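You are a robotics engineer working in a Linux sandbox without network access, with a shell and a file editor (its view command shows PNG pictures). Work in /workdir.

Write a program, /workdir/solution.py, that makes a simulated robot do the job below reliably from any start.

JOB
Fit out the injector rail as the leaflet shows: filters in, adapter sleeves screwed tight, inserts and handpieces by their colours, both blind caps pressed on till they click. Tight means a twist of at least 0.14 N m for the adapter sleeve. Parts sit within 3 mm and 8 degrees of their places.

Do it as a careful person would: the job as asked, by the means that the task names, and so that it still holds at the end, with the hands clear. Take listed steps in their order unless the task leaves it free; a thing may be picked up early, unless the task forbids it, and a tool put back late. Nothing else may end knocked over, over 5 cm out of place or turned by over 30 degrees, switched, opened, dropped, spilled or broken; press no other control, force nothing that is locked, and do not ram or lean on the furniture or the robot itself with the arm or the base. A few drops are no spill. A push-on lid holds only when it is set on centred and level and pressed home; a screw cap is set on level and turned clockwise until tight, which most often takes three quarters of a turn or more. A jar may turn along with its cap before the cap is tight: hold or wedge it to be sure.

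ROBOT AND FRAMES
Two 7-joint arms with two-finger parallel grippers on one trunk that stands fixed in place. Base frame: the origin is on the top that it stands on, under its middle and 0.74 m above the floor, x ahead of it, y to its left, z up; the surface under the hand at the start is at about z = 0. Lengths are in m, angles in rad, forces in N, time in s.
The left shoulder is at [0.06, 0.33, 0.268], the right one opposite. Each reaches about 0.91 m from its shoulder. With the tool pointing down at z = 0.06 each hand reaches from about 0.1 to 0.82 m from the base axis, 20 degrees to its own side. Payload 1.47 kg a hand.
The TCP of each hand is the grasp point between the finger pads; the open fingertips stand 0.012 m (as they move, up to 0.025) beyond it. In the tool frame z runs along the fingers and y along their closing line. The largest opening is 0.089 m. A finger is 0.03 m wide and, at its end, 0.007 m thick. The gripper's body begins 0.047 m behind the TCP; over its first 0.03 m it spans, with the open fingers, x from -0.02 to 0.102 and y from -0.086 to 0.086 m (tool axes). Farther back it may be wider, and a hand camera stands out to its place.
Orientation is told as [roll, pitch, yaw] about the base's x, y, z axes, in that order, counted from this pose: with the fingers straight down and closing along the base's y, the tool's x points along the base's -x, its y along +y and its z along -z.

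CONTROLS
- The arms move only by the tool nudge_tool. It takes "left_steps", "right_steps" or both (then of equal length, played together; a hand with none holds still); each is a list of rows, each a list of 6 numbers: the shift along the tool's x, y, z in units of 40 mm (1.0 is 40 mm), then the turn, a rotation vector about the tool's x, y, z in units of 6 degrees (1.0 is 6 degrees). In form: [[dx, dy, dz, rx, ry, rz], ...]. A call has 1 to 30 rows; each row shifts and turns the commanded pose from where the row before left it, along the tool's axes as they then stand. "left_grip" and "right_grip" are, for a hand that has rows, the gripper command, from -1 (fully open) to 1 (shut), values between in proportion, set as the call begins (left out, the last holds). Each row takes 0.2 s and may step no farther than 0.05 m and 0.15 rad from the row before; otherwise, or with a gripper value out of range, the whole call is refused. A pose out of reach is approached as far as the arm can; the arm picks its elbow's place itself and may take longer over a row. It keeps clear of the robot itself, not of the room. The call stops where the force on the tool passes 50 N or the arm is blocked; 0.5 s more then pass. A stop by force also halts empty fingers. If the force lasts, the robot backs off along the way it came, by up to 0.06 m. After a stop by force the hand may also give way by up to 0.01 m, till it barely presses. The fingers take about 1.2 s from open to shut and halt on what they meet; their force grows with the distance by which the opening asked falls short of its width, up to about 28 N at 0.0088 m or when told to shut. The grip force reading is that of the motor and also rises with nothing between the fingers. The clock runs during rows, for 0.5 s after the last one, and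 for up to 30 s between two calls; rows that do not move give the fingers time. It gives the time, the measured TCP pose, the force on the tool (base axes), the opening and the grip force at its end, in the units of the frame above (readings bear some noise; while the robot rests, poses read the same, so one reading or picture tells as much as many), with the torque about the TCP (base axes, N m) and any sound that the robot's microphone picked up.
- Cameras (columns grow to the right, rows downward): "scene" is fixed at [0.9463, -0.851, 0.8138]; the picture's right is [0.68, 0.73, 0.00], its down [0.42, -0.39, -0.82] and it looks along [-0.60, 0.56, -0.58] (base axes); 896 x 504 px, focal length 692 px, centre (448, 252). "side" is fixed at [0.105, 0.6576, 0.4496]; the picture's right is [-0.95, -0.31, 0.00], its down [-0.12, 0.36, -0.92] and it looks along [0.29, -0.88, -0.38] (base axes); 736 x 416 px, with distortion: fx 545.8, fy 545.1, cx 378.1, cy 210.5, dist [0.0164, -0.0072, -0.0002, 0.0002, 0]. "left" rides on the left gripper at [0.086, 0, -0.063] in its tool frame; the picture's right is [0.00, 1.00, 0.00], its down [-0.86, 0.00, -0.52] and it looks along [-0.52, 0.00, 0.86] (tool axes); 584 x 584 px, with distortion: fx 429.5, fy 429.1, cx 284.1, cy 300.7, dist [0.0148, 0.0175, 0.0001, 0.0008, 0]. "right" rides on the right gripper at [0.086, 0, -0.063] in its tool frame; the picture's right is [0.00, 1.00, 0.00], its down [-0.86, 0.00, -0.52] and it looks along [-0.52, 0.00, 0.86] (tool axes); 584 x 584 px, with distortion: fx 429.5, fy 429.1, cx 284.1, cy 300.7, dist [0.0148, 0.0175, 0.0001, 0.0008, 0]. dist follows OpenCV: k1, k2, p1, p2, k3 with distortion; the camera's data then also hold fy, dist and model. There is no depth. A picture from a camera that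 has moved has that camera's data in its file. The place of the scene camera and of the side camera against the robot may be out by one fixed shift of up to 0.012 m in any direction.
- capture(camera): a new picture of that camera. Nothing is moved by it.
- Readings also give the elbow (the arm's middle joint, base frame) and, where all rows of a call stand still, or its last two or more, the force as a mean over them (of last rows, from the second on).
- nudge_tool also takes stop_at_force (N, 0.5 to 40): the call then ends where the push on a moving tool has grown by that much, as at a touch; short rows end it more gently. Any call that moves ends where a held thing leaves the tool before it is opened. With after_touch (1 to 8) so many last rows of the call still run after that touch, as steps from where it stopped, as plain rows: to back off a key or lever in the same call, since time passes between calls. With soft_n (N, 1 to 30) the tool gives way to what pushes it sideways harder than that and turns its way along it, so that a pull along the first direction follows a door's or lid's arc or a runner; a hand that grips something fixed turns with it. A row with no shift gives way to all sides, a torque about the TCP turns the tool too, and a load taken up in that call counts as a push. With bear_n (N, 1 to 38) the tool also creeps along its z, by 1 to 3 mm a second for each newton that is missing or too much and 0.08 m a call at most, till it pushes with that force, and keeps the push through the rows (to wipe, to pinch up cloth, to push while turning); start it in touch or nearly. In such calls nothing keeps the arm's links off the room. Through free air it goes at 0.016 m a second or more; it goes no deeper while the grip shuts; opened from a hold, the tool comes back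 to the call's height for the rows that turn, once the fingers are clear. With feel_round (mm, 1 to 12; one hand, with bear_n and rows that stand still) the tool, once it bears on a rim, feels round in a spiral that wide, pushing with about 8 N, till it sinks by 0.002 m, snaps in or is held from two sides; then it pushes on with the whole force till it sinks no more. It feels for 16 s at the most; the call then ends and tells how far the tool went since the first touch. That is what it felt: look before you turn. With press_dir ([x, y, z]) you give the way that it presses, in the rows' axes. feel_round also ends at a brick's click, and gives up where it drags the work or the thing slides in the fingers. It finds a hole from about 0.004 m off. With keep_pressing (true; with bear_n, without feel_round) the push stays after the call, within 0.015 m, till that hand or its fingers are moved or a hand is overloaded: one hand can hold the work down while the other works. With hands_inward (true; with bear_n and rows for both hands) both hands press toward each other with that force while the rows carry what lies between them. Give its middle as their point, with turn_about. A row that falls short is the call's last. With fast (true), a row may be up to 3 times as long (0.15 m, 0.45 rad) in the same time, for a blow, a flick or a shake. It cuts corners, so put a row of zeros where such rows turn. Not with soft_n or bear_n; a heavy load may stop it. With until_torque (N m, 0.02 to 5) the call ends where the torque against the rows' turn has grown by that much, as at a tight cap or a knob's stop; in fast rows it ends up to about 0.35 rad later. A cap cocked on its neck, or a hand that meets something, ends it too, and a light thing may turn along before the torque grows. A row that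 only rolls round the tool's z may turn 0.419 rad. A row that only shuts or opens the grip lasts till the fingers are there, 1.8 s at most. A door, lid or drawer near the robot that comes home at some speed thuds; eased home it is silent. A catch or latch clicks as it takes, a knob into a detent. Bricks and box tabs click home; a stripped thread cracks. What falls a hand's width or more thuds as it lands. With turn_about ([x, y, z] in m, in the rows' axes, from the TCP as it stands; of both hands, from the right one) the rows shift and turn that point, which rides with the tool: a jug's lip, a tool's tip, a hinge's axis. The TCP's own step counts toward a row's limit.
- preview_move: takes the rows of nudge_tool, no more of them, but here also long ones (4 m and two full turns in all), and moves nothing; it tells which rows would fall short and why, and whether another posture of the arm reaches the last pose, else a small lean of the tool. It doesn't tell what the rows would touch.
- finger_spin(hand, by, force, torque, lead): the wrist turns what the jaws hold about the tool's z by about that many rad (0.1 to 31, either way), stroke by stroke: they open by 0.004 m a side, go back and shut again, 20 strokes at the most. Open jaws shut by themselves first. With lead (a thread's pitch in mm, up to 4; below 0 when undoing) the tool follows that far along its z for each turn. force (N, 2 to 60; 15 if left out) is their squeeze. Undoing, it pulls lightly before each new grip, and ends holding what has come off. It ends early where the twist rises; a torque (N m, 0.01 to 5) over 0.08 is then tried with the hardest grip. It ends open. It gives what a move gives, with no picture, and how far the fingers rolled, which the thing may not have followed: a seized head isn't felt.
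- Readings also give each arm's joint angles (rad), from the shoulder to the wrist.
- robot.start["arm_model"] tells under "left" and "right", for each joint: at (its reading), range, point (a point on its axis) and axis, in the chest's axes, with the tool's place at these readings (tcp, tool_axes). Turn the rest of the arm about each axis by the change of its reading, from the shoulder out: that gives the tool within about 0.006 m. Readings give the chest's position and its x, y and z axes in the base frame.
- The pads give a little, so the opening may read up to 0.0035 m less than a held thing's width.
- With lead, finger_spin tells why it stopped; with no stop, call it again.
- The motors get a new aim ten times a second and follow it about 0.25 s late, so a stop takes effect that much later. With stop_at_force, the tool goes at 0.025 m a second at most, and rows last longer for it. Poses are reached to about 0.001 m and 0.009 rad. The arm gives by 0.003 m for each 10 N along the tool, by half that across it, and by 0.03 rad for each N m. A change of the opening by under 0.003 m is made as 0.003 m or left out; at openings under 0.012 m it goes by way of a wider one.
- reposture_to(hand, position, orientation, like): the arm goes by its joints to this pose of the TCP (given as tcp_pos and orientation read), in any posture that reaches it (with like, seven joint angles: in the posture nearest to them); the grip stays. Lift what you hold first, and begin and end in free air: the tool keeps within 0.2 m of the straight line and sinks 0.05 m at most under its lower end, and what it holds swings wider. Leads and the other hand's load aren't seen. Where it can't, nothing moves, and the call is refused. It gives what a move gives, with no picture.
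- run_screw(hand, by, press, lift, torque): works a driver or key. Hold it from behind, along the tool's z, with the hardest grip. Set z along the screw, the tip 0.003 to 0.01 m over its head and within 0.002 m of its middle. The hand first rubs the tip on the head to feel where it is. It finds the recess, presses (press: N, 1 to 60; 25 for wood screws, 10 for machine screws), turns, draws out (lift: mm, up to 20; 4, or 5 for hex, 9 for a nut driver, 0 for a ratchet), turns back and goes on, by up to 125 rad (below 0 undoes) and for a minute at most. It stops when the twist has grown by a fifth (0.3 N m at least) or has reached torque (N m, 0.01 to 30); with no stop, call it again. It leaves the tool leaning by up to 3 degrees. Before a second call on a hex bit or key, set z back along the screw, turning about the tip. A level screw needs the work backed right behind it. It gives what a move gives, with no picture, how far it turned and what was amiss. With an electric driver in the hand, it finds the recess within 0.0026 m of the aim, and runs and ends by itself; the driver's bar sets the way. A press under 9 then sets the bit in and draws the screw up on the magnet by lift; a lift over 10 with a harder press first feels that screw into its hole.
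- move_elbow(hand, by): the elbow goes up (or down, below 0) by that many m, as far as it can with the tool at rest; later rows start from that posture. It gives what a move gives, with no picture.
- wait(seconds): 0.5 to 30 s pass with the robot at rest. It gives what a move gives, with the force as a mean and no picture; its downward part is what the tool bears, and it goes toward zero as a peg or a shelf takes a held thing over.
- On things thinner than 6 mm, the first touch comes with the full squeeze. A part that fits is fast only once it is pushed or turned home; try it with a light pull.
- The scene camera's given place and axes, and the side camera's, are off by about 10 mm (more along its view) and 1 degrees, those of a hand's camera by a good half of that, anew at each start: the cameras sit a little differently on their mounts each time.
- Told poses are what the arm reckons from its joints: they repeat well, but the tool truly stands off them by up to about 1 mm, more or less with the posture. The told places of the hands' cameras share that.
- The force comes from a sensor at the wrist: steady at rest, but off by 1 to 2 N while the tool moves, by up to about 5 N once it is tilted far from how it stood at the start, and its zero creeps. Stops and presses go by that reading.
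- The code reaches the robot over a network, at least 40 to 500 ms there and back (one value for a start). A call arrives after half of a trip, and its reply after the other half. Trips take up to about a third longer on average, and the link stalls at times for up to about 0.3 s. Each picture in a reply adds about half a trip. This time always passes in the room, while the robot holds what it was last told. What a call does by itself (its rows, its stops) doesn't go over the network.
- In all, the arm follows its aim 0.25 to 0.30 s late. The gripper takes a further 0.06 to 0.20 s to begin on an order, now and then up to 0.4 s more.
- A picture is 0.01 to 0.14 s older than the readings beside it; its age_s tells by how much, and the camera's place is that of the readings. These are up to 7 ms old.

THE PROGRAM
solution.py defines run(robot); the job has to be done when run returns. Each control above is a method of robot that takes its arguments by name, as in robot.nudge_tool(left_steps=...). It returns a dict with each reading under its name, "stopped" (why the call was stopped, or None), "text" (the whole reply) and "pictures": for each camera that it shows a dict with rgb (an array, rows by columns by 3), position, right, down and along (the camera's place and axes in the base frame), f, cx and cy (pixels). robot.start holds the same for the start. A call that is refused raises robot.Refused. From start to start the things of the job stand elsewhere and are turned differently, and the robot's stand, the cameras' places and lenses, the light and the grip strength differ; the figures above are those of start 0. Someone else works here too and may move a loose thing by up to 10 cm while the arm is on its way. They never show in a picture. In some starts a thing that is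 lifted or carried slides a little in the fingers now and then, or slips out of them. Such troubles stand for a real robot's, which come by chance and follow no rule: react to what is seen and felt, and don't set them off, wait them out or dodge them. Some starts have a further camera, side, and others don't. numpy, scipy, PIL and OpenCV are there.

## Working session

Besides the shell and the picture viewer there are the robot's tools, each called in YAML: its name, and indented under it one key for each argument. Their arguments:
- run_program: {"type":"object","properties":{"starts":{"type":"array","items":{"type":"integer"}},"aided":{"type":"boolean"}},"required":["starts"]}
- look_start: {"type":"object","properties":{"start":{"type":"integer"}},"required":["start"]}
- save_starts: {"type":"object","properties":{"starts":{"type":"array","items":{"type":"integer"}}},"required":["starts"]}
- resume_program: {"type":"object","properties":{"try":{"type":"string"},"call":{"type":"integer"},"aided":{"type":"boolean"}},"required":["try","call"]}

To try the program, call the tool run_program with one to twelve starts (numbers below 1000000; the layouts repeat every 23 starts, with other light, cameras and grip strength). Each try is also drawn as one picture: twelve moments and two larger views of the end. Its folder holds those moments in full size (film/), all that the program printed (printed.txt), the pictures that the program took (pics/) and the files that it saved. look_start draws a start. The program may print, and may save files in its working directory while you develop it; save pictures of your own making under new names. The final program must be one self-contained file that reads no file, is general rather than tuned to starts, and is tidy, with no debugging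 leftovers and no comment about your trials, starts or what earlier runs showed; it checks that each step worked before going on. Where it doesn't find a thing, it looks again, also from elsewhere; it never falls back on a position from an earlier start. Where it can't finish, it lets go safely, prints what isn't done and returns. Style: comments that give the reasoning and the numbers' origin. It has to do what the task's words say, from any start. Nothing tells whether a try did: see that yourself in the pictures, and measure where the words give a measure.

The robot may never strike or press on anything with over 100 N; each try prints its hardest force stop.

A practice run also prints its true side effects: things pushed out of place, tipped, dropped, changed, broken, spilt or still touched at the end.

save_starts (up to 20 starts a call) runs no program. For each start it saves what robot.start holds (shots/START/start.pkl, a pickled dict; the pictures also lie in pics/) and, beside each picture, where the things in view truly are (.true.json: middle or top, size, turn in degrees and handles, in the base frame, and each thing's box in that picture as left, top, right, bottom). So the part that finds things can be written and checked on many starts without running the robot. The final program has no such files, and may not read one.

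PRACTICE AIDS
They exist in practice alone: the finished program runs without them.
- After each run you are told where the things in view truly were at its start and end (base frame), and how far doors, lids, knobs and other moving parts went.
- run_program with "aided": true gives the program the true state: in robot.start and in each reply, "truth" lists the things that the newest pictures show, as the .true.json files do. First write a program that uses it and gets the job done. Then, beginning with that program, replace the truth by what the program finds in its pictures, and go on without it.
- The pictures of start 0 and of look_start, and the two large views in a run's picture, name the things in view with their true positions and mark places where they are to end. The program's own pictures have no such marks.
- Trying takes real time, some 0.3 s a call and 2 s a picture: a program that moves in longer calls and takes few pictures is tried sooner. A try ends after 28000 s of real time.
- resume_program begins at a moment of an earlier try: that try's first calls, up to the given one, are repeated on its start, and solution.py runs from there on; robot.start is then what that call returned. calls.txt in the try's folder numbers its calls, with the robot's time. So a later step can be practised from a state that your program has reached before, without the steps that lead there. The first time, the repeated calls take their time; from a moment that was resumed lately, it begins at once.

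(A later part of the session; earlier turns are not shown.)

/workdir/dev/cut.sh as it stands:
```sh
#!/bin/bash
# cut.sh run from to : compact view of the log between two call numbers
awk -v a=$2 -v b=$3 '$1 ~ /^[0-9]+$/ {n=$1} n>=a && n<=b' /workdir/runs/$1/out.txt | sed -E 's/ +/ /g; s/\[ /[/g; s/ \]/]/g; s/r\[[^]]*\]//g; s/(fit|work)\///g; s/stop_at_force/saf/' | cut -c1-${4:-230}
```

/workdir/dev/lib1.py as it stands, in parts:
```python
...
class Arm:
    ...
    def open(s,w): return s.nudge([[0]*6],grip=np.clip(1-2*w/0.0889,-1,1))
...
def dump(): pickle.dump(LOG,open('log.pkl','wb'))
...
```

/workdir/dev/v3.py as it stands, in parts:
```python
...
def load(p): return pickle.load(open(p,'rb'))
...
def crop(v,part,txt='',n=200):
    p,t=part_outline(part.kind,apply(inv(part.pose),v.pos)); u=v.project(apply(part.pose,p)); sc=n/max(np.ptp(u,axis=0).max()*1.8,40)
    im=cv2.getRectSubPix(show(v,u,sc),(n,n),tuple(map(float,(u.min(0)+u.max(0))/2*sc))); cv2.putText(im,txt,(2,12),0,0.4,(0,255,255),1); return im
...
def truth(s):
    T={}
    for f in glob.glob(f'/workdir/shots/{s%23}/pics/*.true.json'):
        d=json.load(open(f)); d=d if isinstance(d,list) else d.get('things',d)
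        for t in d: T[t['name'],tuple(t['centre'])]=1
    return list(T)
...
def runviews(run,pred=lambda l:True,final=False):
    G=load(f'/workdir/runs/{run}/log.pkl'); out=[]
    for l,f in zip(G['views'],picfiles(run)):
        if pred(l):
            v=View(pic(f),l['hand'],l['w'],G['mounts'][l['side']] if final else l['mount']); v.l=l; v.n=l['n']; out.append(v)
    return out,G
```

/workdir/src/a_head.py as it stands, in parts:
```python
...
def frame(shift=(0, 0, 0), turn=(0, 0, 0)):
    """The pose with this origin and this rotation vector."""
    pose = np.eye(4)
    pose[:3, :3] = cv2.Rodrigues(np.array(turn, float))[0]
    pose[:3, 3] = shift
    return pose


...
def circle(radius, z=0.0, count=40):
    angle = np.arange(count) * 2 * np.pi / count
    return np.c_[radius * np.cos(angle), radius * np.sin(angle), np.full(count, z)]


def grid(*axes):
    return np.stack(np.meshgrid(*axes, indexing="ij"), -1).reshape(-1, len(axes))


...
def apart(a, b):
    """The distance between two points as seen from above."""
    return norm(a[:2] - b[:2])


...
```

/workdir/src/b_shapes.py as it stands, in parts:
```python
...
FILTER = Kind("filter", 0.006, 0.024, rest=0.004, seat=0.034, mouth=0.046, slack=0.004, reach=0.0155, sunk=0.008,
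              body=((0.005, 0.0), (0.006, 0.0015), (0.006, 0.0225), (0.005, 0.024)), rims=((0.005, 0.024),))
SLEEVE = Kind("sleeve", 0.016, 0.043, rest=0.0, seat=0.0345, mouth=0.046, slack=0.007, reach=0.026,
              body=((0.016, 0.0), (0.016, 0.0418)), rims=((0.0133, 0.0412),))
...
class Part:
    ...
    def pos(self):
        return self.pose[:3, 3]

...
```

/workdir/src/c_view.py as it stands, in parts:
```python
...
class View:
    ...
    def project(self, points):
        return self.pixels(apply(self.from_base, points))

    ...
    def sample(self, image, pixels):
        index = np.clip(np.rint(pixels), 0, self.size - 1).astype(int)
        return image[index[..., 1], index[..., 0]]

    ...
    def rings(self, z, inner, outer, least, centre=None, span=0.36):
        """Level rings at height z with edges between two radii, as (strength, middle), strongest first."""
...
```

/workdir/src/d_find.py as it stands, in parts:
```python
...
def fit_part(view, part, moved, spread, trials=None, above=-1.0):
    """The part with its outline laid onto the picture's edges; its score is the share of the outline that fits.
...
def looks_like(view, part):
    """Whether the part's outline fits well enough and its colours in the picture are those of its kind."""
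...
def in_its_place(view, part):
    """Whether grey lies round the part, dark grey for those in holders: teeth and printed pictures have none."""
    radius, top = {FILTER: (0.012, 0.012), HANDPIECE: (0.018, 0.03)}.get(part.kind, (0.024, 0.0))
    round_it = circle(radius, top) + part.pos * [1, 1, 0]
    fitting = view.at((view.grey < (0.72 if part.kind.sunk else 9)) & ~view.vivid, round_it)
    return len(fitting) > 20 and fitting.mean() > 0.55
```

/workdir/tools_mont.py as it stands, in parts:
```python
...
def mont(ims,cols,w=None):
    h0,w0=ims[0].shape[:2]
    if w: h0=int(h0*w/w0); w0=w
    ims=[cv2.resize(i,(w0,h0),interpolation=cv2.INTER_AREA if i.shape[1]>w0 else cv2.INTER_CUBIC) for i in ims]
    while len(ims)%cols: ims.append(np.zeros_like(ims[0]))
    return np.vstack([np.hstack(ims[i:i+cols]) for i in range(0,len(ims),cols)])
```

```bash
cd /workdir && grep -n -E "^\s+(fit|press_home|check|screw) |SETBACK" runs/011_start0/out.txt | sed -E 's/ +/ /g' | cut -c1-170 | head -90
```

```text
87: check ( left <filter [0.3947 0.2023 0.004 ] 0.84> 1) -> <filter [ 0.2644 -0.05 0.034 ] 0.84> 0.1s
88: fit ( filter 1) -> True 3.3s
114: check ( left <filter [0.3943 0.1143 0.004 ] 0.89> 2) -> <filter [ 0.2646 -0.1098 0.034 ] 0.82> 0.1s
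115: fit ( filter 2) -> True 2.9s
141: check ( left <filter [0.3944 0.1583 0.004 ] 0.70> 3) -> <filter [ 0.2644 -0.1699 0.034 ] 0.82> 0.1s
142: fit ( filter 3) -> True 3.0s
144: fit ( filter 4) -> False 3.5s
170: screw ( left) -> None 0.1s
175: check ( left <sleeve [0.1842 0.0275 0. ] 0.57> 1) -> <sleeve [ 0.265 -0.0507 0.0345] 0.57> 0.1s
176: fit ( sleeve 1) -> True 4.8s
200: screw ( left) -> None 0.1s
205: check ( left <sleeve [0.3384 0.0949 0. ] 0.91> 2) -> <sleeve [ 0.2643 -0.1096 0.0345] 0.69> 0.1s
206: fit ( sleeve 2) -> True 3.3s
217: pick SETBACK the fingers met something on the way down
227: pick SETBACK it is not where it was
237: pick SETBACK it is not where it was
247: pick SETBACK it is not where it was
257: pick SETBACK it is not where it was
267: pick SETBACK it is not where it was
269: fit ( sleeve 3) -> False 18.0s
294: screw ( left) -> None 0.1s
299: check ( left <sleeve [0.2577 0.065 0. ] 0.75> 4) -> <sleeve [ 0.2654 -0.2307 0.0345] 0.56> 0.1s
300: fit ( sleeve 4) -> True 2.9s
331: press_home ( left cap 0 38) -> (0.0010 snap) 0.0s
334: check ( left <cap [ 0.3606 -0.0836 0. ] 1.00> 0) -> <cap [0.2645 0.011 0.034 ] 0.98> 0.1s
335: fit ( cap 0) -> True 4.0s
366: press_home ( left cap 5 38) -> (0.0009 snap) 0.0s
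369: check ( left <cap [ 0.317 -0.1579 0. ] 1.00> 5) -> <cap [ 0.2649 -0.2894 0.034 ] 1.00> 0.1s
370: fit ( cap 5) -> True 2.8s
403: press_home ( right insert 1 15) -> (-0.0011 ) 0.0s
406: check ( right <red insert [ 0.1835 -0.3409 0. ] 1.00> 1) -> <red insert [ 0.265 -0.0503 0.063 ] 0.97> 0.1s
407: fit ( insert red 1) -> True 3.8s
439: press_home ( right insert 2 15) -> (-0.0009 ) 0.0s
442: check ( right <blue insert [ 0.1924 -0.4258 0. ] 1.00> 2) -> <blue insert [ 0.2649 -0.111 0.063 ] 1.00> 0.1s
443: fit ( insert blue 2) -> True 4.0s
475: press_home ( right insert 3 15) -> (-0.0073 ) 0.0s
478: check ( right <green insert [ 0.1939 -0.4803 0. ] 0.98> 3) -> <green insert [ 0.2685 -0.1723 0.063 ] 0.53> 0.1s
479: fit ( insert green 3) -> True 2.9s
511: press_home ( right insert 4 15) -> (-0.0007 ) 0.0s
514: check ( right <yellow insert [ 0.2722 -0.4725 0. ] 0.97> 4) -> <yellow insert [ 0.2643 -0.2311 0.063 ] 0.97> 0.1s
515: fit ( insert yellow 4) -> True 2.6s
542: check ( right <red handpiece [ 0.3841 -0.3887 0.006 ] 0.78> 1) -> <red handpiece [ 0.2646 -0.05 0.066 ] 0.93> 0.1s
543: fit ( handpiece red 1) -> True 4.1s
577: check ( right <blue handpiece [ 0.3853 -0.4919 0.006 ] 0.81> 2) -> <blue handpiece [ 0.2661 -0.1105 0.066 ] 0.93> 0.1s
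578: fit ( handpiece blue 2) -> True 3.6s
605: check ( right <green handpiece [ 0.385 -0.3375 0.006 ] 0.88> 3) -> <green handpiece [ 0.2676 -0.1703 0.066 ] 0.93> 0.1s
606: fit ( handpiece green 3) -> True 3.3s
640: check ( right <yellow handpiece [ 0.3848 -0.4402 0.006 ] 0.88> 4) -> <yellow handpiece [ 0.2651 -0.2301 0.066 ] 0.98> 0.1s
641: fit ( handpiece yellow 4) -> True 3.2s
```

View /workdir/start0/pics/000_scene.png

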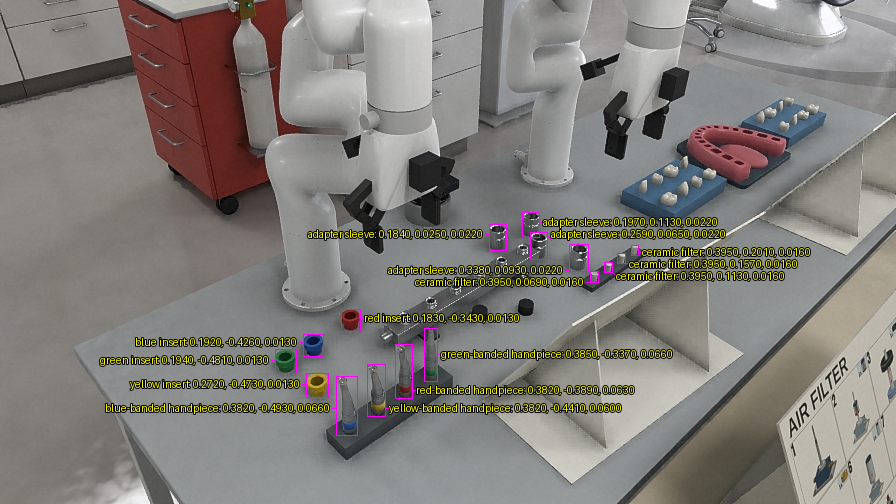

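```bash
cd /workdir && cat dev/t17.py; cat dev/pics.py; cat tools_mont.py; ls runs; ls runs/011_start0; grep -n "look" runs/011_start0/out.txt | head -30 | sed -E 's/ +/ /g'
```

```text
from v3 import *
class R: pass
for s in (0,5,8,13,17,22):
    r=R(); r.start=load(f'/workdir/shots/{s}/start.pkl'); J=Job(r); B=J.bench
    V,G=runviews(f'010_start{s}',lambda l:'survey_parts' in l['who']); B.rail=G['rail']; J.ports={a:apply(B.rail,PORTS) for a in J.arms}
    leaflet=find_leaflet(V); B.boards = [block(leaflet[0] @ frame([0.047, 0, 0]), 0.05, leaflet[1], -0.01, 0.31)]
    for v in V: B.note(v)
    B.add_holders(); print(s,len(B.loose),sorted(f'{p}{p.score:.1f}' for p in B.loose if p.score<0.65))
    middle=list(enumerate(['red','blue','green','yellow'],1))
    steps = [(FILTER, "", port) for port, _ in middle] + [(SLEEVE, "", port) for port, _ in middle]+[(CAP, "", 0), (CAP, "", 5)]+[(kind, colour, port) for kind in (INSERT, HANDPIECE) for port, colour in middle]
    out=[]
    for kind,col,port in steps:
        parts=B.waiting(kind,col); t0=time.time(); plan=parts and J.plan(parts,port,[])
        if not plan: out.append(f'{col}{kind.name} NONE({len(parts)})'); continue
        arm,part,grip,yaw=plan; J.arm=arm; c=J.taking_costs(arm,part,[grip])[0]
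        out.append(f"{col[:1]}{kind.name[0].upper()} {arm.side[0]} y{np.degrees(yaw_of(grip)):.0f}/{np.degrees(yaw):.0f} p{np.degrees(np.arcsin(grip[2,0])):.0f} c{c:.1f} {time.time()-t0:.1f}s")
        B.loose.remove(part); B.fitted.append(Part(kind,col,B.rail@frame([0,PORTS[port,1],kind.seat])))
    print('   ',' | '.join(out))
import sys; sys.path.insert(0,'/workdir/dev')
from v3 import *
# usage: pics.py cols width run:n,n,n run:n-n ...   (call numbers as in out.txt)
ims=[]
for a in sys.argv[3:]:
    run,ns=a.split(':'); G=load(f'/workdir/runs/{run}/log.pkl')
    for part in ns.split(','):
        lo,hi=(list(map(int,part.split('-')))*2)[:2]
        for l,f in zip(G['views'],picfiles(run)):
            if lo<=l['n']<=hi:
                im=cv2.imread(f+'.png'); cv2.putText(im,f"{run[9:]}:{l['n']} {l['who'][-1]}",(5,25),0,0.9,(0,255,255),2); ims.append(im)
cv2.imwrite('/workdir/tmp/m0.png',mont(ims,int(sys.argv[1]),int(sys.argv[2])))
import cv2,sys,numpy as np
def mont(ims,cols,w=None):
    h0,w0=ims[0].shape[:2]
    if w: h0=int(h0*w/w0); w0=w
    ims=[cv2.resize(i,(w0,h0),interpolation=cv2.INTER_AREA if i.shape[1]>w0 else cv2.INTER_CUBIC) for i in ims]
    while len(ims)%cols: ims.append(np.zeros_like(ims[0]))
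    return np.vstack([np.hstack(ims[i:i+cols]) for i in range(0,len(ims),cols)])
003_start0
004_start0
005_start0
006_start0
007_start0
008_start0
009_start1
009_start10
009_start13
009_start15
009_start19
009_start2
009_start22
009_start3
009_start5
009_start7
010_start0
010_start13
010_start17
010_start22
010_start5
010_start8
011_start0
011_start5
calls.txt
film
film.png
log.pkl
out.txt
pics
printed.txt
solution.py
5:5 13s l rk/survey_rail/look_from/bring/reposture [ 0.2598 -0.0406 0.3311] w 0.0889 0.0 F [ 0.2 -0.1 0.1] q7 -0.7 
6:6 look l pose-aim [-0.2 0.2 -0.2] [ 1. -1. 0.]
8:7 15s l rk/survey_rail/look_from/bring/reposture [0.2599 0.1594 0.3313] w 0.0889 0.1 F [0.1 0.1 0.1] q7 -1.2 
9:8 look l pose-aim [-0.2 0.2 -0.1] [-2. 2. 0.]
11:9 17s l rk/survey_rail/look_from/bring/reposture [0.2599 0.0592 0.3311] w 0.0889 0.0 F [-0.2 0.2 0. ] q7 -0.9 
12:10 look l pose-aim [-0.2 -0. -0.2] [-3. -0. 0.]
14:11 20s l rk/survey_rail/look_from/bring/reposture [ 0.26 -0.2209 0.3311] w 0.0889 0.0 F [-0.2 0. -0.1] q7 -0.4 
15:12 look l pose-aim [-0.2 -0.2 0.1] [ 2. -3. 1.]
20:16 look l pose-aim [-0.6 0.1 -0.2] [ 0. -0. -1.]
23:19 look l pose-aim [-0.2 0.2 -0.4] [ 2. -3. -1.]
26:22 look l pose-aim [-0. 0.1 0. ] [ 3. -1. 2.]
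29:25 look l pose-aim [ 0.3 0. -0. ] [-1. 0. 3.]
37:32 look r pose-aim [0.6 0.1 0. ] [-4. 0. 2.]
40:35 look r pose-aim [-0.1 -0.2 -0.2] [ 0. -3. 5.]
43:38 look r pose-aim [-0.1 -0.3 -0.2] [ 2. -0. 1.]
46:41 look r pose-aim [-0.5 -0.2 -0.3] [1. 3. 4.]
50:43 72s r look_from/bring/rise [ 0.2642 -0.1396 0.3296] w 0.0889 0.0 F [0.5 0.2 0.2] q7 -2.3 
51:44 78s r k/survey_parts/look_from/bring/reposture [ 0.2345 -0.4155 0.3434] w 0.0889 0.2 F [0.1 0.2 0. ] q7 2.3 
52:45 look r pose-aim [ 0.3 -0.1 0. ] [-0. -0. 4.]
53:46 83s r vey_parts/look_from/bring/park/reposture [ 0.3001 -0.5003 0.3602] w 0.0889 0.1 F [-0.2 0.3 0.2] q7 -0.6 
54:47 86s l k/survey_parts/look_from/bring/reposture [ 0.2274 -0.2545 0.3433] w 0.0885 0.0 F [0.6 0. 0.1] q7 -1.3 
55:48 look l pose-aim [-0.7 -0.8 -0.5] [-0. -3. 2.]
56:49 88s l k/survey_parts/look_from/bring/reposture [ 0.2385 -0.1407 0.3432] w 0.0885 0.2 F [ 0.3 0.1 -0.2] q7 -2.0 
57:50 look l pose-aim [-0.2 0.3 -0.1] [ 4. 1. -3.]
58:51 90s l k/survey_parts/look_from/bring/reposture [0.2384 0.0099 0.3434] w 0.0885 0.1 F [-0.4 0.3 -0.2] q7 -2.2 
59:52 look l pose-aim [ 0.3 0.6 -0. ] [ 1. 1. -0.]
60:53 92s l k/survey_parts/look_from/bring/reposture [0.2383 0.1593 0.3432] w 0.0885 0.1 F [0. 0.1 0. ] q7 -2.3 
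61:54 look l pose-aim [ 0.4 0.4 -0.3] [ 3. -1. -2.]
65:56 look l pose-aim [ 0.3 0. -0. ] [-4. 3. 1.]
68:59 look l pose-aim [-0.4 0.5 -0.4] [ 0. -1. 2.]
```

```bash
cd /workdir && python3 dev/pics.py 3 584 011_start0:45-54,56
```

```text
(no output)
```

View /workdir/tmp/m0.png

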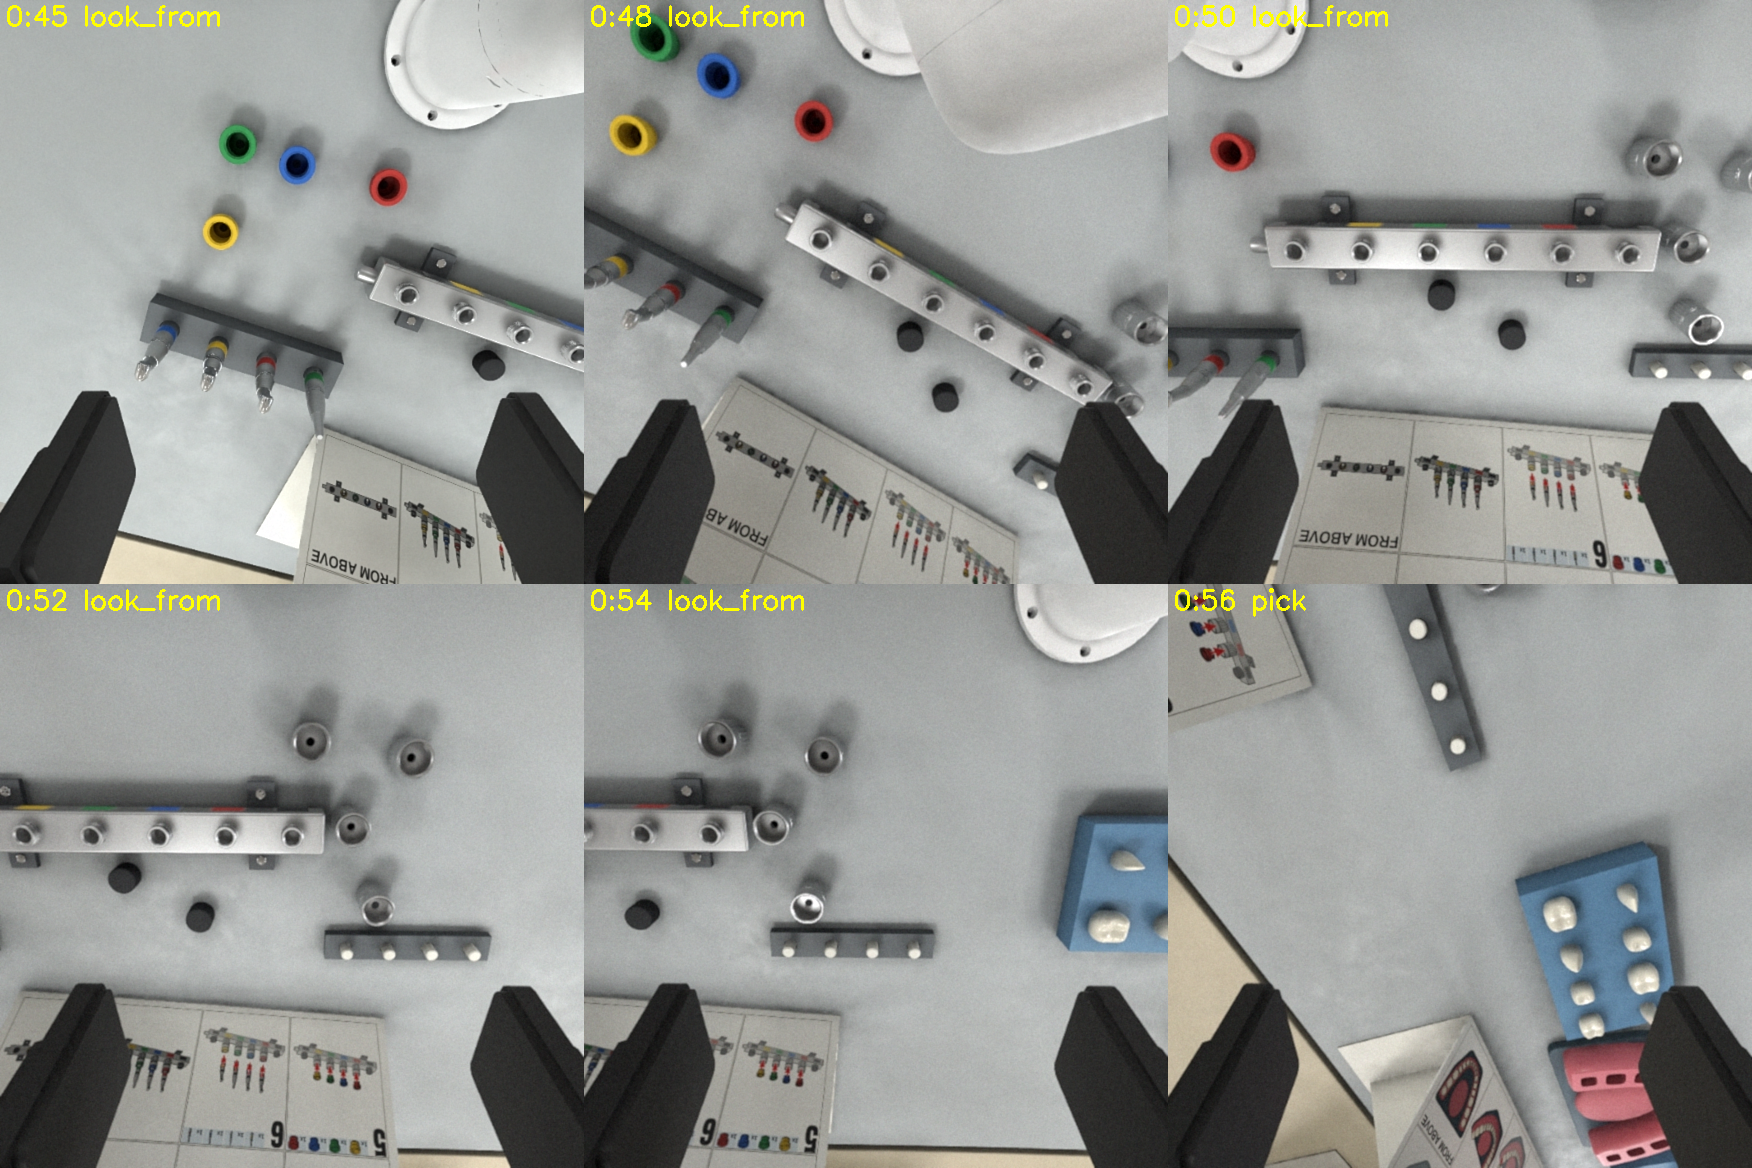

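```bash
cd /workdir/dev && cat > t18.py <<'EOF'
from v3 import *
import warnings; warnings.simplefilter('ignore')
rows=[]
for run in [f'010_start{s}' for s in (0,5,8,13,17,22)]+['011_start0','011_start5']:
    s=int(run.split('start')[1]); T=truth(s)
    V,G=runviews(run,lambda l:any(w in l['who'] for w in ('survey_parts','survey_rail','pick','find')),final=True)
    for v in V:
        if v.hand[2,3]<0.18: continue
        guesses=[(SLEEVE,q,m) for q,m in v.rings(0.0418,0.0128,0.0162,0.25)]+[(FILTER,q,m) for q,m in v.rings(0.027,0.0045,0.0065,0.33)]
        for kind,q,m in guesses:
            part=Part(kind,'',frame([*m[:2],kind.rest])); span=np.linspace(-0.002,0.002,5)
            seen=fit_part(v,part,lambda x: frame([x[0], x[1], 0]) @ part.pose,[0.01,0.01],grid(span,span),kind.sunk)
            d=min([apart(np.array(c),seen.pos) for n,c in T if kind.name in n]+[9])
            rows.append(dict(run=run,n=v.n,kind=kind.name,q=q,score=seen.score,d=d,pos=seen.pos,ok=looks_like(v,seen) and in_its_place(v,seen),eye=v.pos,im=crop(v,Part(kind,'',seen.pose),f'{run[2]}{run[9:]}:{v.n} {q:.2f} {seen.score:.2f}',110),rail=G['rail']))
pickle.dump(rows,open('../tmp/rows.pkl','wb'))
for k in ('sleeve','filter'):
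    for true in (1,0):
        R=[r for r in rows if r['kind']==k and (r['d']<0.008)==true]
        print(k,true,len(R),sum(r['ok'] for r in R),np.percentile([r['q'] for r in R],[5,25,50,75,95,100]),np.percentile([r['score'] for r in R],[5,25,50,75,95,100]))
R=[r for r in rows if r['kind']=='sleeve' and r['d']>0.008 and r['ok']]
R2=[r for r in rows if r['kind']=='sleeve' and r['d']<0.008]
R2.sort(key=lambda r:r['score'])
cv2.imwrite('../tmp/m0.png',mont([r['im'] for r in R[:56]]+[np.zeros((110,110,3),np.uint8)]+[r['im'] for r in R2[::2][:55]],14))
EOF
time python3 t18.py
```

```text
sleeve 1 286 282 [0.4816 0.5484 0.5933 0.631  0.8001 0.8573] [0.507  0.6067 0.6869 0.7493 0.8682 0.9659]
sleeve 0 2868 159 [0.2556 0.2792 0.319  0.3881 0.6767 0.8364] [0.1798 0.2386 0.3068 0.375  0.5    0.6818]
filter 1 321 252 [0.6358 0.789  0.9326 0.9527 0.9637 0.971 ] [0.6143 0.7    0.7568 0.8243 0.913  0.9595]
filter 0 5922 43 [0.3359 0.3673 0.4292 0.5104 0.6601 0.9288] [0.3    0.4054 0.493  0.5753 0.7027 0.8919]
real	5m35.964s
user	5m32.200s
sys	0m14.855s
```

View /workdir/tmp/m0.png

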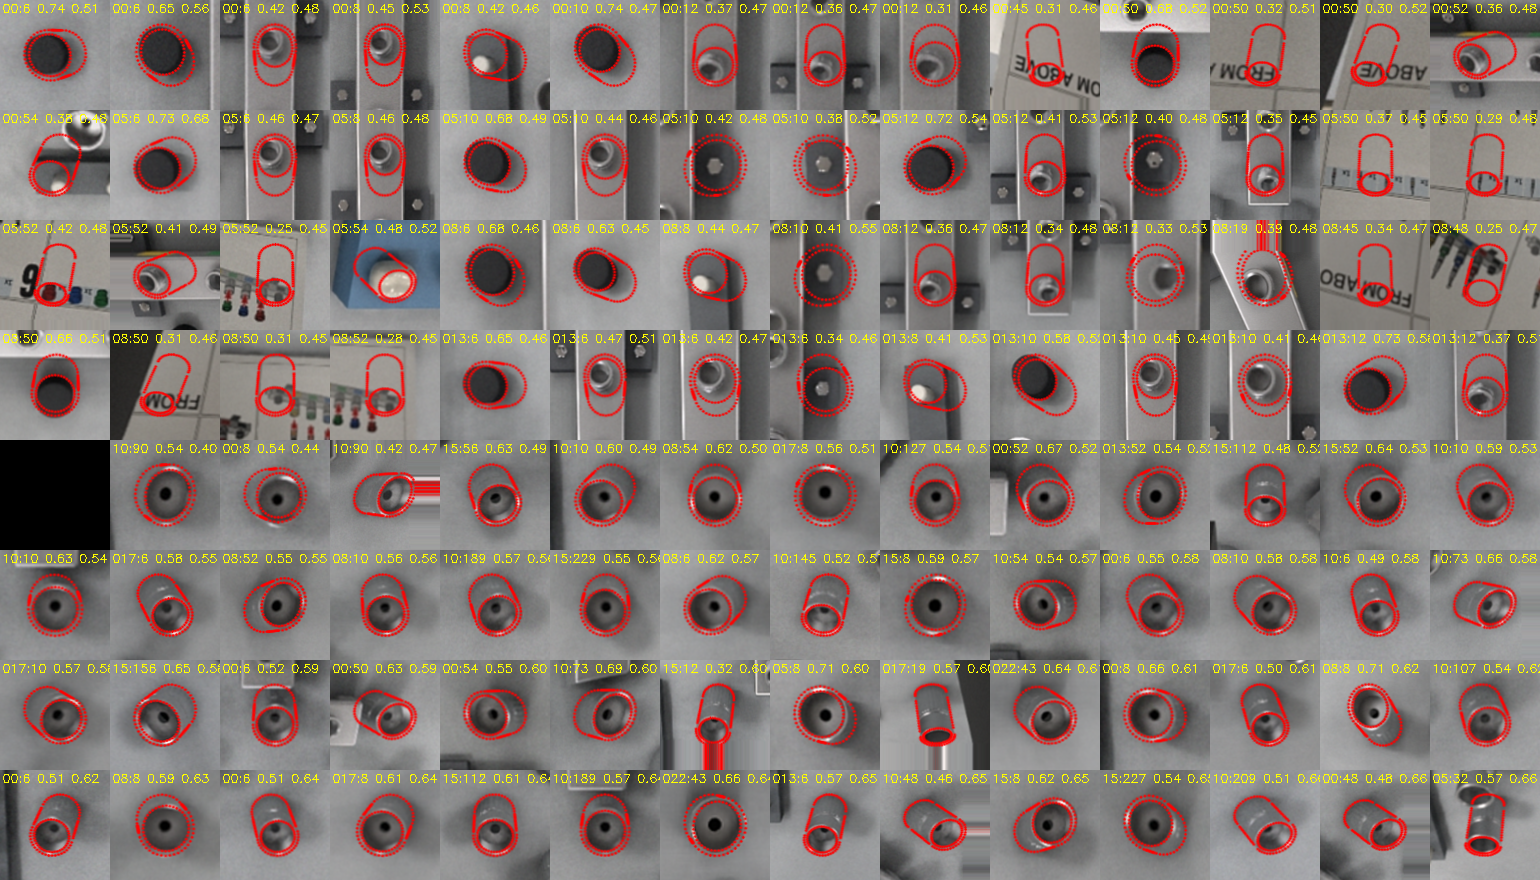

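```bash
cd /workdir/dev && cat > t19.py <<'EOF'
from v3 import *
import warnings; warnings.simplefilter('ignore')
rows=load('../tmp/rows.pkl'); out=[]
for run in sorted({r['run'] for r in rows}):
    R=[r for r in rows if r['run']==run and r['kind']=='sleeve' and (r['ok'] or r['d']<0.008)]
    V,G=runviews(run,lambda l:l['n'] in {r['n'] for r in R},final=True); V={v.n:v for v in V}
    for r in R:
        v=V[r['n']]; p=r['pos']
        ang=np.degrees(np.arctan2(apart(v.pos,p),v.pos[2]-0.04))
        best=[]
        for z in np.arange(0.018,0.038,0.001):
            inner=v.sample(v.grey,v.project(p+np.vstack([circle(0.0015,z,8),[[0,0,z]]]))).mean()
            outer=np.percentile(v.sample(v.grey,v.project(p+circle(0.006,z,16))),25)
            best.append((inner/outer,z,inner,outer))
        r['bore']=best; r['ang']=ang; out.append(r)
pickle.dump(out,open('../tmp/rows2.pkl','wb'))
T=[r for r in out if r['d']<0.008]; F=[r for r in out if r['d']>=0.008]
for lo,hi in ((0,10),(10,18),(18,24),(24,30),(30,36),(36,60)):
    R=[r for r in T if lo<=r['ang']<hi]; Q=[r for r in F if lo<=r['ang']<hi]
    print(lo,hi,len(R),'z',np.percentile([min(r['bore'])[1] for r in R],[10,50,90]),'ratio',np.percentile([min(r['bore'])[0] for r in R],[10,50,90,100]),'false',len(Q),np.percentile([min(r['bore'][8:13])[0] for r in Q] or [0],[0,5,25,50]))
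EOF
time python3 t19.py
```

```text
0 10 27 z [0.02  0.029 0.034] ratio [0.0272 0.0456 0.0902 0.5331] false 20 [1.0103 1.0169 1.1238 1.4495]
10 18 51 z [0.027 0.029 0.031] ratio [0.0326 0.0675 0.1109 0.3183] false 35 [0.85   0.9483 1.0363 1.0815]
18 24 46 z [0.025 0.027 0.029] ratio [0.0924 0.1797 0.3199 0.3729] false 23 [0.8677 0.8937 0.9502 1.0545]
24 30 42 z [0.025 0.027 0.028] ratio [0.3088 0.427  0.4971 0.5265] false 11 [0.3285 0.4286 0.7887 0.9117]
30 36 35 z [0.027 0.028 0.029] ratio [0.334  0.3881 0.4549 0.4825] false 13 [0.739  0.7433 0.7867 0.8624]
36 60 75 z [0.0234 0.03   0.037 ] ratio [0.3659 0.7437 1.0093 1.05  ] false 57 [0.316  0.6841 0.9392 1.0209]
real	0m17.182s
user	0m14.584s
sys	0m2.561s
```

```bash
cd /workdir/dev && cat > t20.py <<'EOF'
from v3 import *
rows=load('../tmp/rows.pkl')
R=[r for r in rows if r['kind']=='filter' and r['d']>0.008 and r['ok']]
R2=[r for r in rows if r['kind']=='filter' and r['d']<0.008 and not r['ok']]
R3=sorted([r for r in rows if r['kind']=='filter' and r['d']<0.008 and r['ok']],key=lambda r:r['q'])
print(np.percentile([r['q'] for r in R],[50,75,90,100]),np.percentile([r['q'] for r in R3],[0,2,5,10,50]))
z=[np.zeros((110,110,3),np.uint8)]
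cv2.imwrite('../tmp/m0.png',mont([r['im'] for r in R[:41]]+z+[r['im'] for r in R2[::2][:27]]+z+[r['im'] for r in R3[:14]],14))
EOF
time python3 t20.py
```

```text
[0.4695 0.5486 0.5972 0.9046] [0.62   0.6648 0.7409 0.7874 0.94  ]
real	0m0.764s
user	0m0.638s
sys	0m0.245s
```

View /workdir/tmp/m0.png

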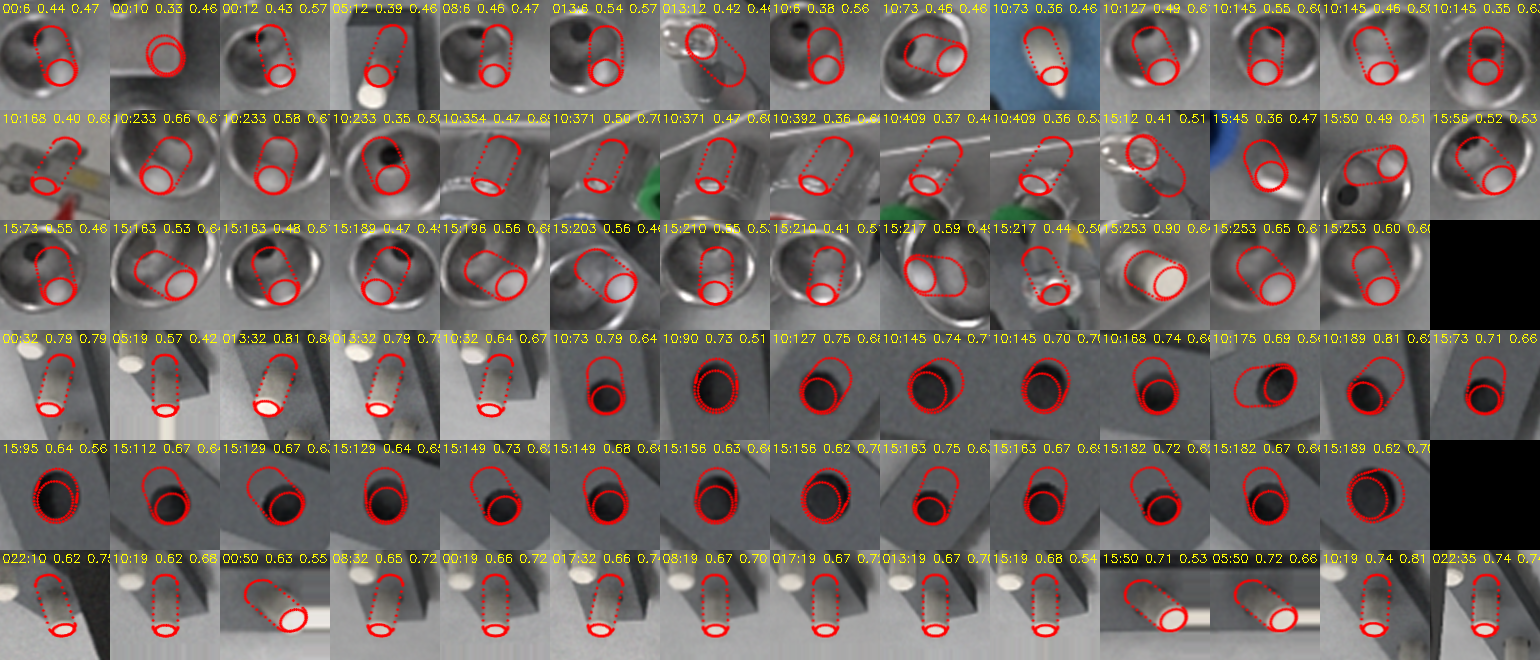

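```bash
cd /workdir && for r in 011_start0 011_start5; do grep -B1 -E "finger_spin" runs/$r/out.txt | sed -E 's/ +/ /g; s/(fit|work)\///g' | cut -c1-260; done; dev/cut.sh 011_start0 312 335 200; grep -i -m3 "finger_spin" runs/011_start0/calls.txt
```

```text
312 807s r pick/go [0.1972 -0.4829 0.0464] w 0.0289 2.3 F [-0.4 -0.1 0.4] q7 -0.1 
 pick ( right <green insert [0.1939 -0.4803 0.] 0.98> [0.1972 -0.483 0.0421]) -> [0.0028 0. 0.0417] 1.8s
313 811s r carry/go [0.2677 -0.1732 0.1735] w 0.0289 1.3 F [-0.6 -0.2 0.4] q7 0.7 
 carry ( right insert [0.0028 0. 0.0417] [0.2679 -0.1735 0.1741]) -> None 0.0s
314 look r pose-aim [-0.1 0.3 -1.1] [3. 2. 2.]
 see_held (view <green insert [0.2645 -0.1703 0.1314] 0.00>) -> <green insert [0.2646 -0.1704 0.1314] 0.48> 0.1s
 locate (view <filter [0.2644 -0.1706 0.034] 0.00> 0.0030) -> <filter [0.2646 -0.1704 0.034] 0.81> 0.0s
 seat_seen ( right view insert 3) -> [0.2644 -0.1706 0.063] 0.0s
315 813s r set_in/go [0.2679 -0.1744 0.1304] w 0.0289 1.9 F [-0.5 -0.3 0.7] q7 0.7 
316 815s r set_in/feel {'saf': 4.0} [0.2678 -0.174 0.0995] w 0.0289 2.7 F [-0.4 -0.1 0.7] q7 0.7 
 set_in ( right <green insert [0.1939 -0.4803 0.] 0.98> [0.0028 0. 0.0417] 3) -> -0.0051 0.2s
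317 816s r let_go/open_to {'right_grip': -0.03} [0.2678 -0.1739 0.0995] w 0.0456 0.0 F [-0.5 -0.3 0.8] q7 0.7 
318 818s r let_go [0.2677 -0.1739 0.149] w 0.0456 0.1 F [-0.7 -0.4 0.7] q7 0.7 
319 819s r press_home/open_to {'right_grip': 1.0} [0.2678 -0.1738 0.149] w 0.0 23.2 F [-0.8 -0.5 0.7] q7 0.7 
320 821s r press_home/go [0.2647 -0.1709 0.1333] w 0.0 23.0 F [-0.7 -0.1 0.4] q7 0.8 
321 823s r press_home/feel {'saf': 4.0} [0.2644 -0.1706 0.1094] w 0.0 23.0 F [-0.7 -0.3 0.7] q7 0.8 
322 825s r press_home/press {'bear_n': 15} [0.2647 -0.1699 0.0995] w 0.0 21.9 F [-4.1 -1.6 14.2] q7 0.8 
323 826s r press_home [0.2639 -0.1712 0.1241] w 0.0 22.9 F [-0.8 -0.4 0.5] q7 0.8 
324 828s r press_home/feel {'saf': 4.0} [0.264 -0.1713 0.106] w 0.0 22.7 F [-1.1 0.5 2.] q7 0.8 
325 829s r press_home [0.2638 -0.1713 0.1588] w 0.0 22.8 F [-0.6 -0.1 0.3] q7 0.8 
326 830s r press_home/open_to {'right_grip': -0.03} [0.2639 -0.1712 0.1589] w 0.0456 0.1 F [-0.7 0.1 0.2] q7 0.8 
 press_home ( right insert 3 15) -> (-0.0073 ) 0.0s
327 look r pose-aim [-0.8 -0.6 -4.4] [7. 2. 1.]
 locate (view <green insert [0.2644 -0.1706 0.063] 0.00> 0.0040) -> <green insert [0.2685 -0.1723 0.063] 0.53> 0.0s
 check ( right <green insert [0.1939 -0.4803 0.] 0.98> 3) -> <green insert [0.2685 -0.1723 0.063] 0.53> 0.1s
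 fit ( insert green 3) -> True 2.9s
 plan ( (<yellow insert [0.2722 -0.4725 0.] 0.97>) 4 ()) -> (right <yellow insert [0.2722 -0.4725 0.] 0.97> [0.2722 -0.4725 0.0411] 1.2217) 0.3s
328 833s r pick/bring/rise [0.2632 -0.1719 0.3261] w 0.0456 0.2 F [-0.3 0.1 0.4] q7 0.8 
329 835s r pick/bring/reposture [0.2721 -0.4729 0.3302] w 0.0456 0.0 F [-0.6 -0.2 0.5] q7 1.3 
330 look r pose-aim [0.2 -0.1 0.2] [3. 2. 0.]
331 838s r pick/open_to {'right_grip': -0.03} [0.2721 -0.4728 0.3301] w 0.0456 0.1 F [-0.7 -0.2 0.3] q7 1.3 
332 840s r pick/go [0.2717 -0.4725 0.0756] w 0.0456 0.0 F [-0.7 0. 0.8] q7 1.3 
333 look r pose-aim [-0.3 -0.3 0.5] [3. 1. -0.]
 locate (view <yellow insert [0.2723 -0.4732 0.] 0.91> 0.0080) -> <yellow insert [0.2719 -0.4733 0.] 1.00> 0.0s
334 843s r pick/feel {'saf': 4.0} [0.2718 -0.473 0.0415] w 0.0456 0.2 F [-0.6 -0.4 0.8] q7 1.3 
335 844s r pick/open_to {'right_grip': 0.37} [0.272 -0.4734 0.0417] w 0.0289 2.3 F [-0.7 -0.3 1.2] q7 1.3 
119 287.0 s finger_spin
121 313.5 s finger_spin
139 414.5 s finger_spin
```

```bash
cd /workdir && for r in 011_start0 011_start5; do grep -E " (l|r) [a-z_/]*screw" runs/$r/out.txt | sed -E 's/ +/ /g; s/(fit|work)\///g' | cut -c1-260; done; grep -B12 -A1 -m1 "press_home (" runs/011_start0/out.txt | sed -E 's/ +/ /g; s/(fit|work)\///g' | cut -c1-200;  grep "press_home (.*cap" runs/011_start5/out.txt; cat runs/011_start0/printed.txt | head -20
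```

```text
118 223s l screw/press {'bear_n': 6} [ 0.2651 -0.0491 0.0883] w 0.0308 27.8 F [-0.7 2.1 4.7] q7 -1.4 
119 287s l screw {'by': 30.0, 'force': 15, 'torque': 0.22, 'lead': 1.5} [ 0.2652 -0.0496 0.0851] w 0.0472 0.0 F [ 0.3 0.1 -0.6] q7 -2.7 fingers rolled=17.104 strokes=6
120 289s l screw/press {'bear_n': 6} [ 0.2656 -0.0497 0.0692] w 0.0472 0.0 F [ 0.1 0.2 -0.4] q7 -2.7 
121 314s l screw {'by': 30.0, 'force': 15, 'torque': 0.22, 'lead': 1.5} [ 0.2646 -0.0494 0.0691] w 0.0472 0.1 F [ 0.3 0.1 -0.4] q7 -0.2 the twist at the wrist rose to the torque asked for fingers rolled=1.606 strokes=3
138 341s l screw/press {'bear_n': 6} [ 0.2651 -0.1098 0.0884] w 0.0316 27.8 F [-0.5 2.3 4. ] q7 0.3 
139 414s l screw {'by': 30.0, 'force': 15, 'torque': 0.22, 'lead': 1.5} [ 0.2655 -0.1094 0.0838] w 0.0472 0.1 F [ 0.4 0.2 -0.4] q7 -1.7 the twist at the wrist rose to the torque asked for fingers rolled=18.483 strokes=8
200 532s l screw/press {'bear_n': 6} [ 0.2648 -0.2293 0.0882] w 0.0316 27.8 F [-0.6 5.1 5.3] q7 -0.3 
201 597s l screw {'by': 30.0, 'force': 15, 'torque': 0.22, 'lead': 1.5} [ 0.2648 -0.2293 0.0842] w 0.0472 0.0 F [ 0.4 0.3 -0.4] q7 -2.7 fingers rolled=18.5 strokes=7
202 599s l screw/press {'bear_n': 6} [ 0.2653 -0.2288 0.0682] w 0.0472 0.1 F [ 0.2 0.3 -0.5] q7 -2.7 
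203 621s l screw {'by': 30.0, 'force': 15, 'torque': 0.22, 'lead': 1.5} [ 0.2649 -0.2294 0.0675] w 0.0472 0.0 F [ 0.2 0.3 -0.6] q7 -0.1 the twist at the wrist rose to the torque asked for fingers rolled=0.017 strokes=2
140 275s l screw/press {'bear_n': 6} [ 0.2661 -0.0498 0.0878] w 0.0319 28.0 F [-2.9 4. 6.3] q7 -1.7 
141 338s l screw {'by': 30.0, 'force': 15, 'torque': 0.22, 'lead': 1.5} [ 0.2653 -0.0504 0.0854] w 0.0479 0.0 F [-0.1 -0.2 0. ] q7 -2.6 fingers rolled=16.755 strokes=6
142 340s l screw/press {'bear_n': 6} [ 0.2654 -0.0506 0.0698] w 0.0479 0.1 F [-0.1 -0.4 0.4] q7 -2.6 
143 365s l screw {'by': 30.0, 'force': 15, 'torque': 0.22, 'lead': 1.5} [ 0.2655 -0.0496 0.0698] w 0.0483 0.1 F [ 0.2 -0.1 0.3] q7 -0.6 the twist at the wrist rose to the torque asked for fingers rolled=1.728 strokes=3
175 426s l screw/press {'bear_n': 6} [ 0.2645 -0.1091 0.0904] w 0.0315 27.9 F [-0.7 1.8 4.7] q7 0.3 
176 499s l screw {'by': 30.0, 'force': 15, 'torque': 0.22, 'lead': 1.5} [ 0.2653 -0.1102 0.0873] w 0.0471 0.3 F [-0.1 -0.1 0.3] q7 -1.7 the twist at the wrist rose to the torque asked for fingers rolled=18.518 strokes=8
244 633s r screw/press {'bear_n': 6} [ 0.2652 -0.2293 0.0886] w 0.0312 27.8 F [-2.5 -0.9 5.7] q7 1.7 
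245 698s r screw {'by': 30.0, 'force': 15, 'torque': 0.22, 'lead': 1.5} [ 0.2653 -0.2298 0.0855] w 0.0471 0.1 F [ 0.6 0.4 -0.3] q7 2.7 fingers rolled=17.279 strokes=7
246 700s r screw/press {'bear_n': 6} [ 0.2649 -0.2296 0.0696] w 0.0471 0.1 F [ 0.5 0.3 -0.3] q7 2.6 
247 725s r screw {'by': 30.0, 'force': 15, 'torque': 0.22, 'lead': 1.5} [ 0.2651 -0.2298 0.0694] w 0.0471 0.0 F [ 0.6 0.4 -0.4] q7 0.4 the twist at the wrist rose to the torque asked for fingers rolled=1.501 strokes=3
219 648s l set_in/feel {'stop_at_force': 4.0} [0.2648 0.0108 0.0661] w 0.0277 9.9 F [0.5 0.5 0. ] q7 -0.9 stopped in row 8 (left hand): the force on the tool changed by as much as was asked; the comma
 set_in ( left <cap [ 0.3606 -0.0836 0. ] 1.00> [0.0004 0. 0.0305]r[-1.793 2.576 0.001] 0) -> 0.0016 0.2s
220 649s l let_go/open_to {'left_grip': 0.06} [0.2648 0.0108 0.066 ] w 0.0425 0.0 F [ 0.4 0.4 -0.4] q7 -0.9 
221 650s l let_go [0.2643 0.0107 0.1196] w 0.0425 0.2 F [ 0.5 0.4 -0.7] q7 -0.9 
222 652s l press_home/open_to {'left_grip': 1.0} [0.2645 0.0107 0.1193] w 0.0 22.9 F [ 0.2 0.2 -0.6] q7 -0.9 
223 653s l press_home/go [0.2647 0.0103 0.097 ] w 0.0 22.8 F [ 0.3 0.2 -0.4] q7 -0.9 
224 656s l press_home/feel {'stop_at_force': 4.0} [0.2647 0.0104 0.0794] w 0.0 22.4 F [0.2 0.5 0.2] q7 -0.9 stopped in row 7 (left hand): the force on the tool changed by as much as was asked; the com
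225 658s l press_home/press {'bear_n': 38} [0.2649 0.0101 0.0781] w 0.0 22.1 F [-10.3 16.6 39.2] q7 -0.9 snap
226 658s l press_home [0.2647 0.0103 0.0783] w 0.0 22.0 F [-1.2 3.1 6.9] q7 -0.9 
227 660s l press_home/feel {'stop_at_force': 4.0} [0.2647 0.0104 0.0783] w 0.0 23.0 F [0. 0.6 1. ] q7 -0.9 stopped in row 2 (left hand): the force on the tool changed by as much as was asked; the comm
228 661s l press_home [0.2637 0.011 0.1272] w 0.0 22.9 F [ 0.4 0.5 -1. ] q7 -0.9 
229 663s l press_home/open_to {'left_grip': 0.06} [0.2638 0.0108 0.1277] w 0.0413 0.1 F [ 0.4 0.4 -0.6] q7 -0.9 
 press_home ( left cap 0 38) -> (0.0010 snap) 0.0s
230 look l pose-aim [-0.8 0.5 0.4] [-1. 2. -2.]
     press_home ( right cap 0 38) -> (0.0009 snap) 0.0s
     press_home ( right cap 5 38) -> (0.0013 snap) 0.0s
not done:  filter 4
sleeve: the fingers met something on the way down
sleeve: it is not where it was
sleeve: it is not where it was
sleeve: it is not where it was
sleeve: it is not where it was
sleeve: it is not where it was
not done:  sleeve 3
```

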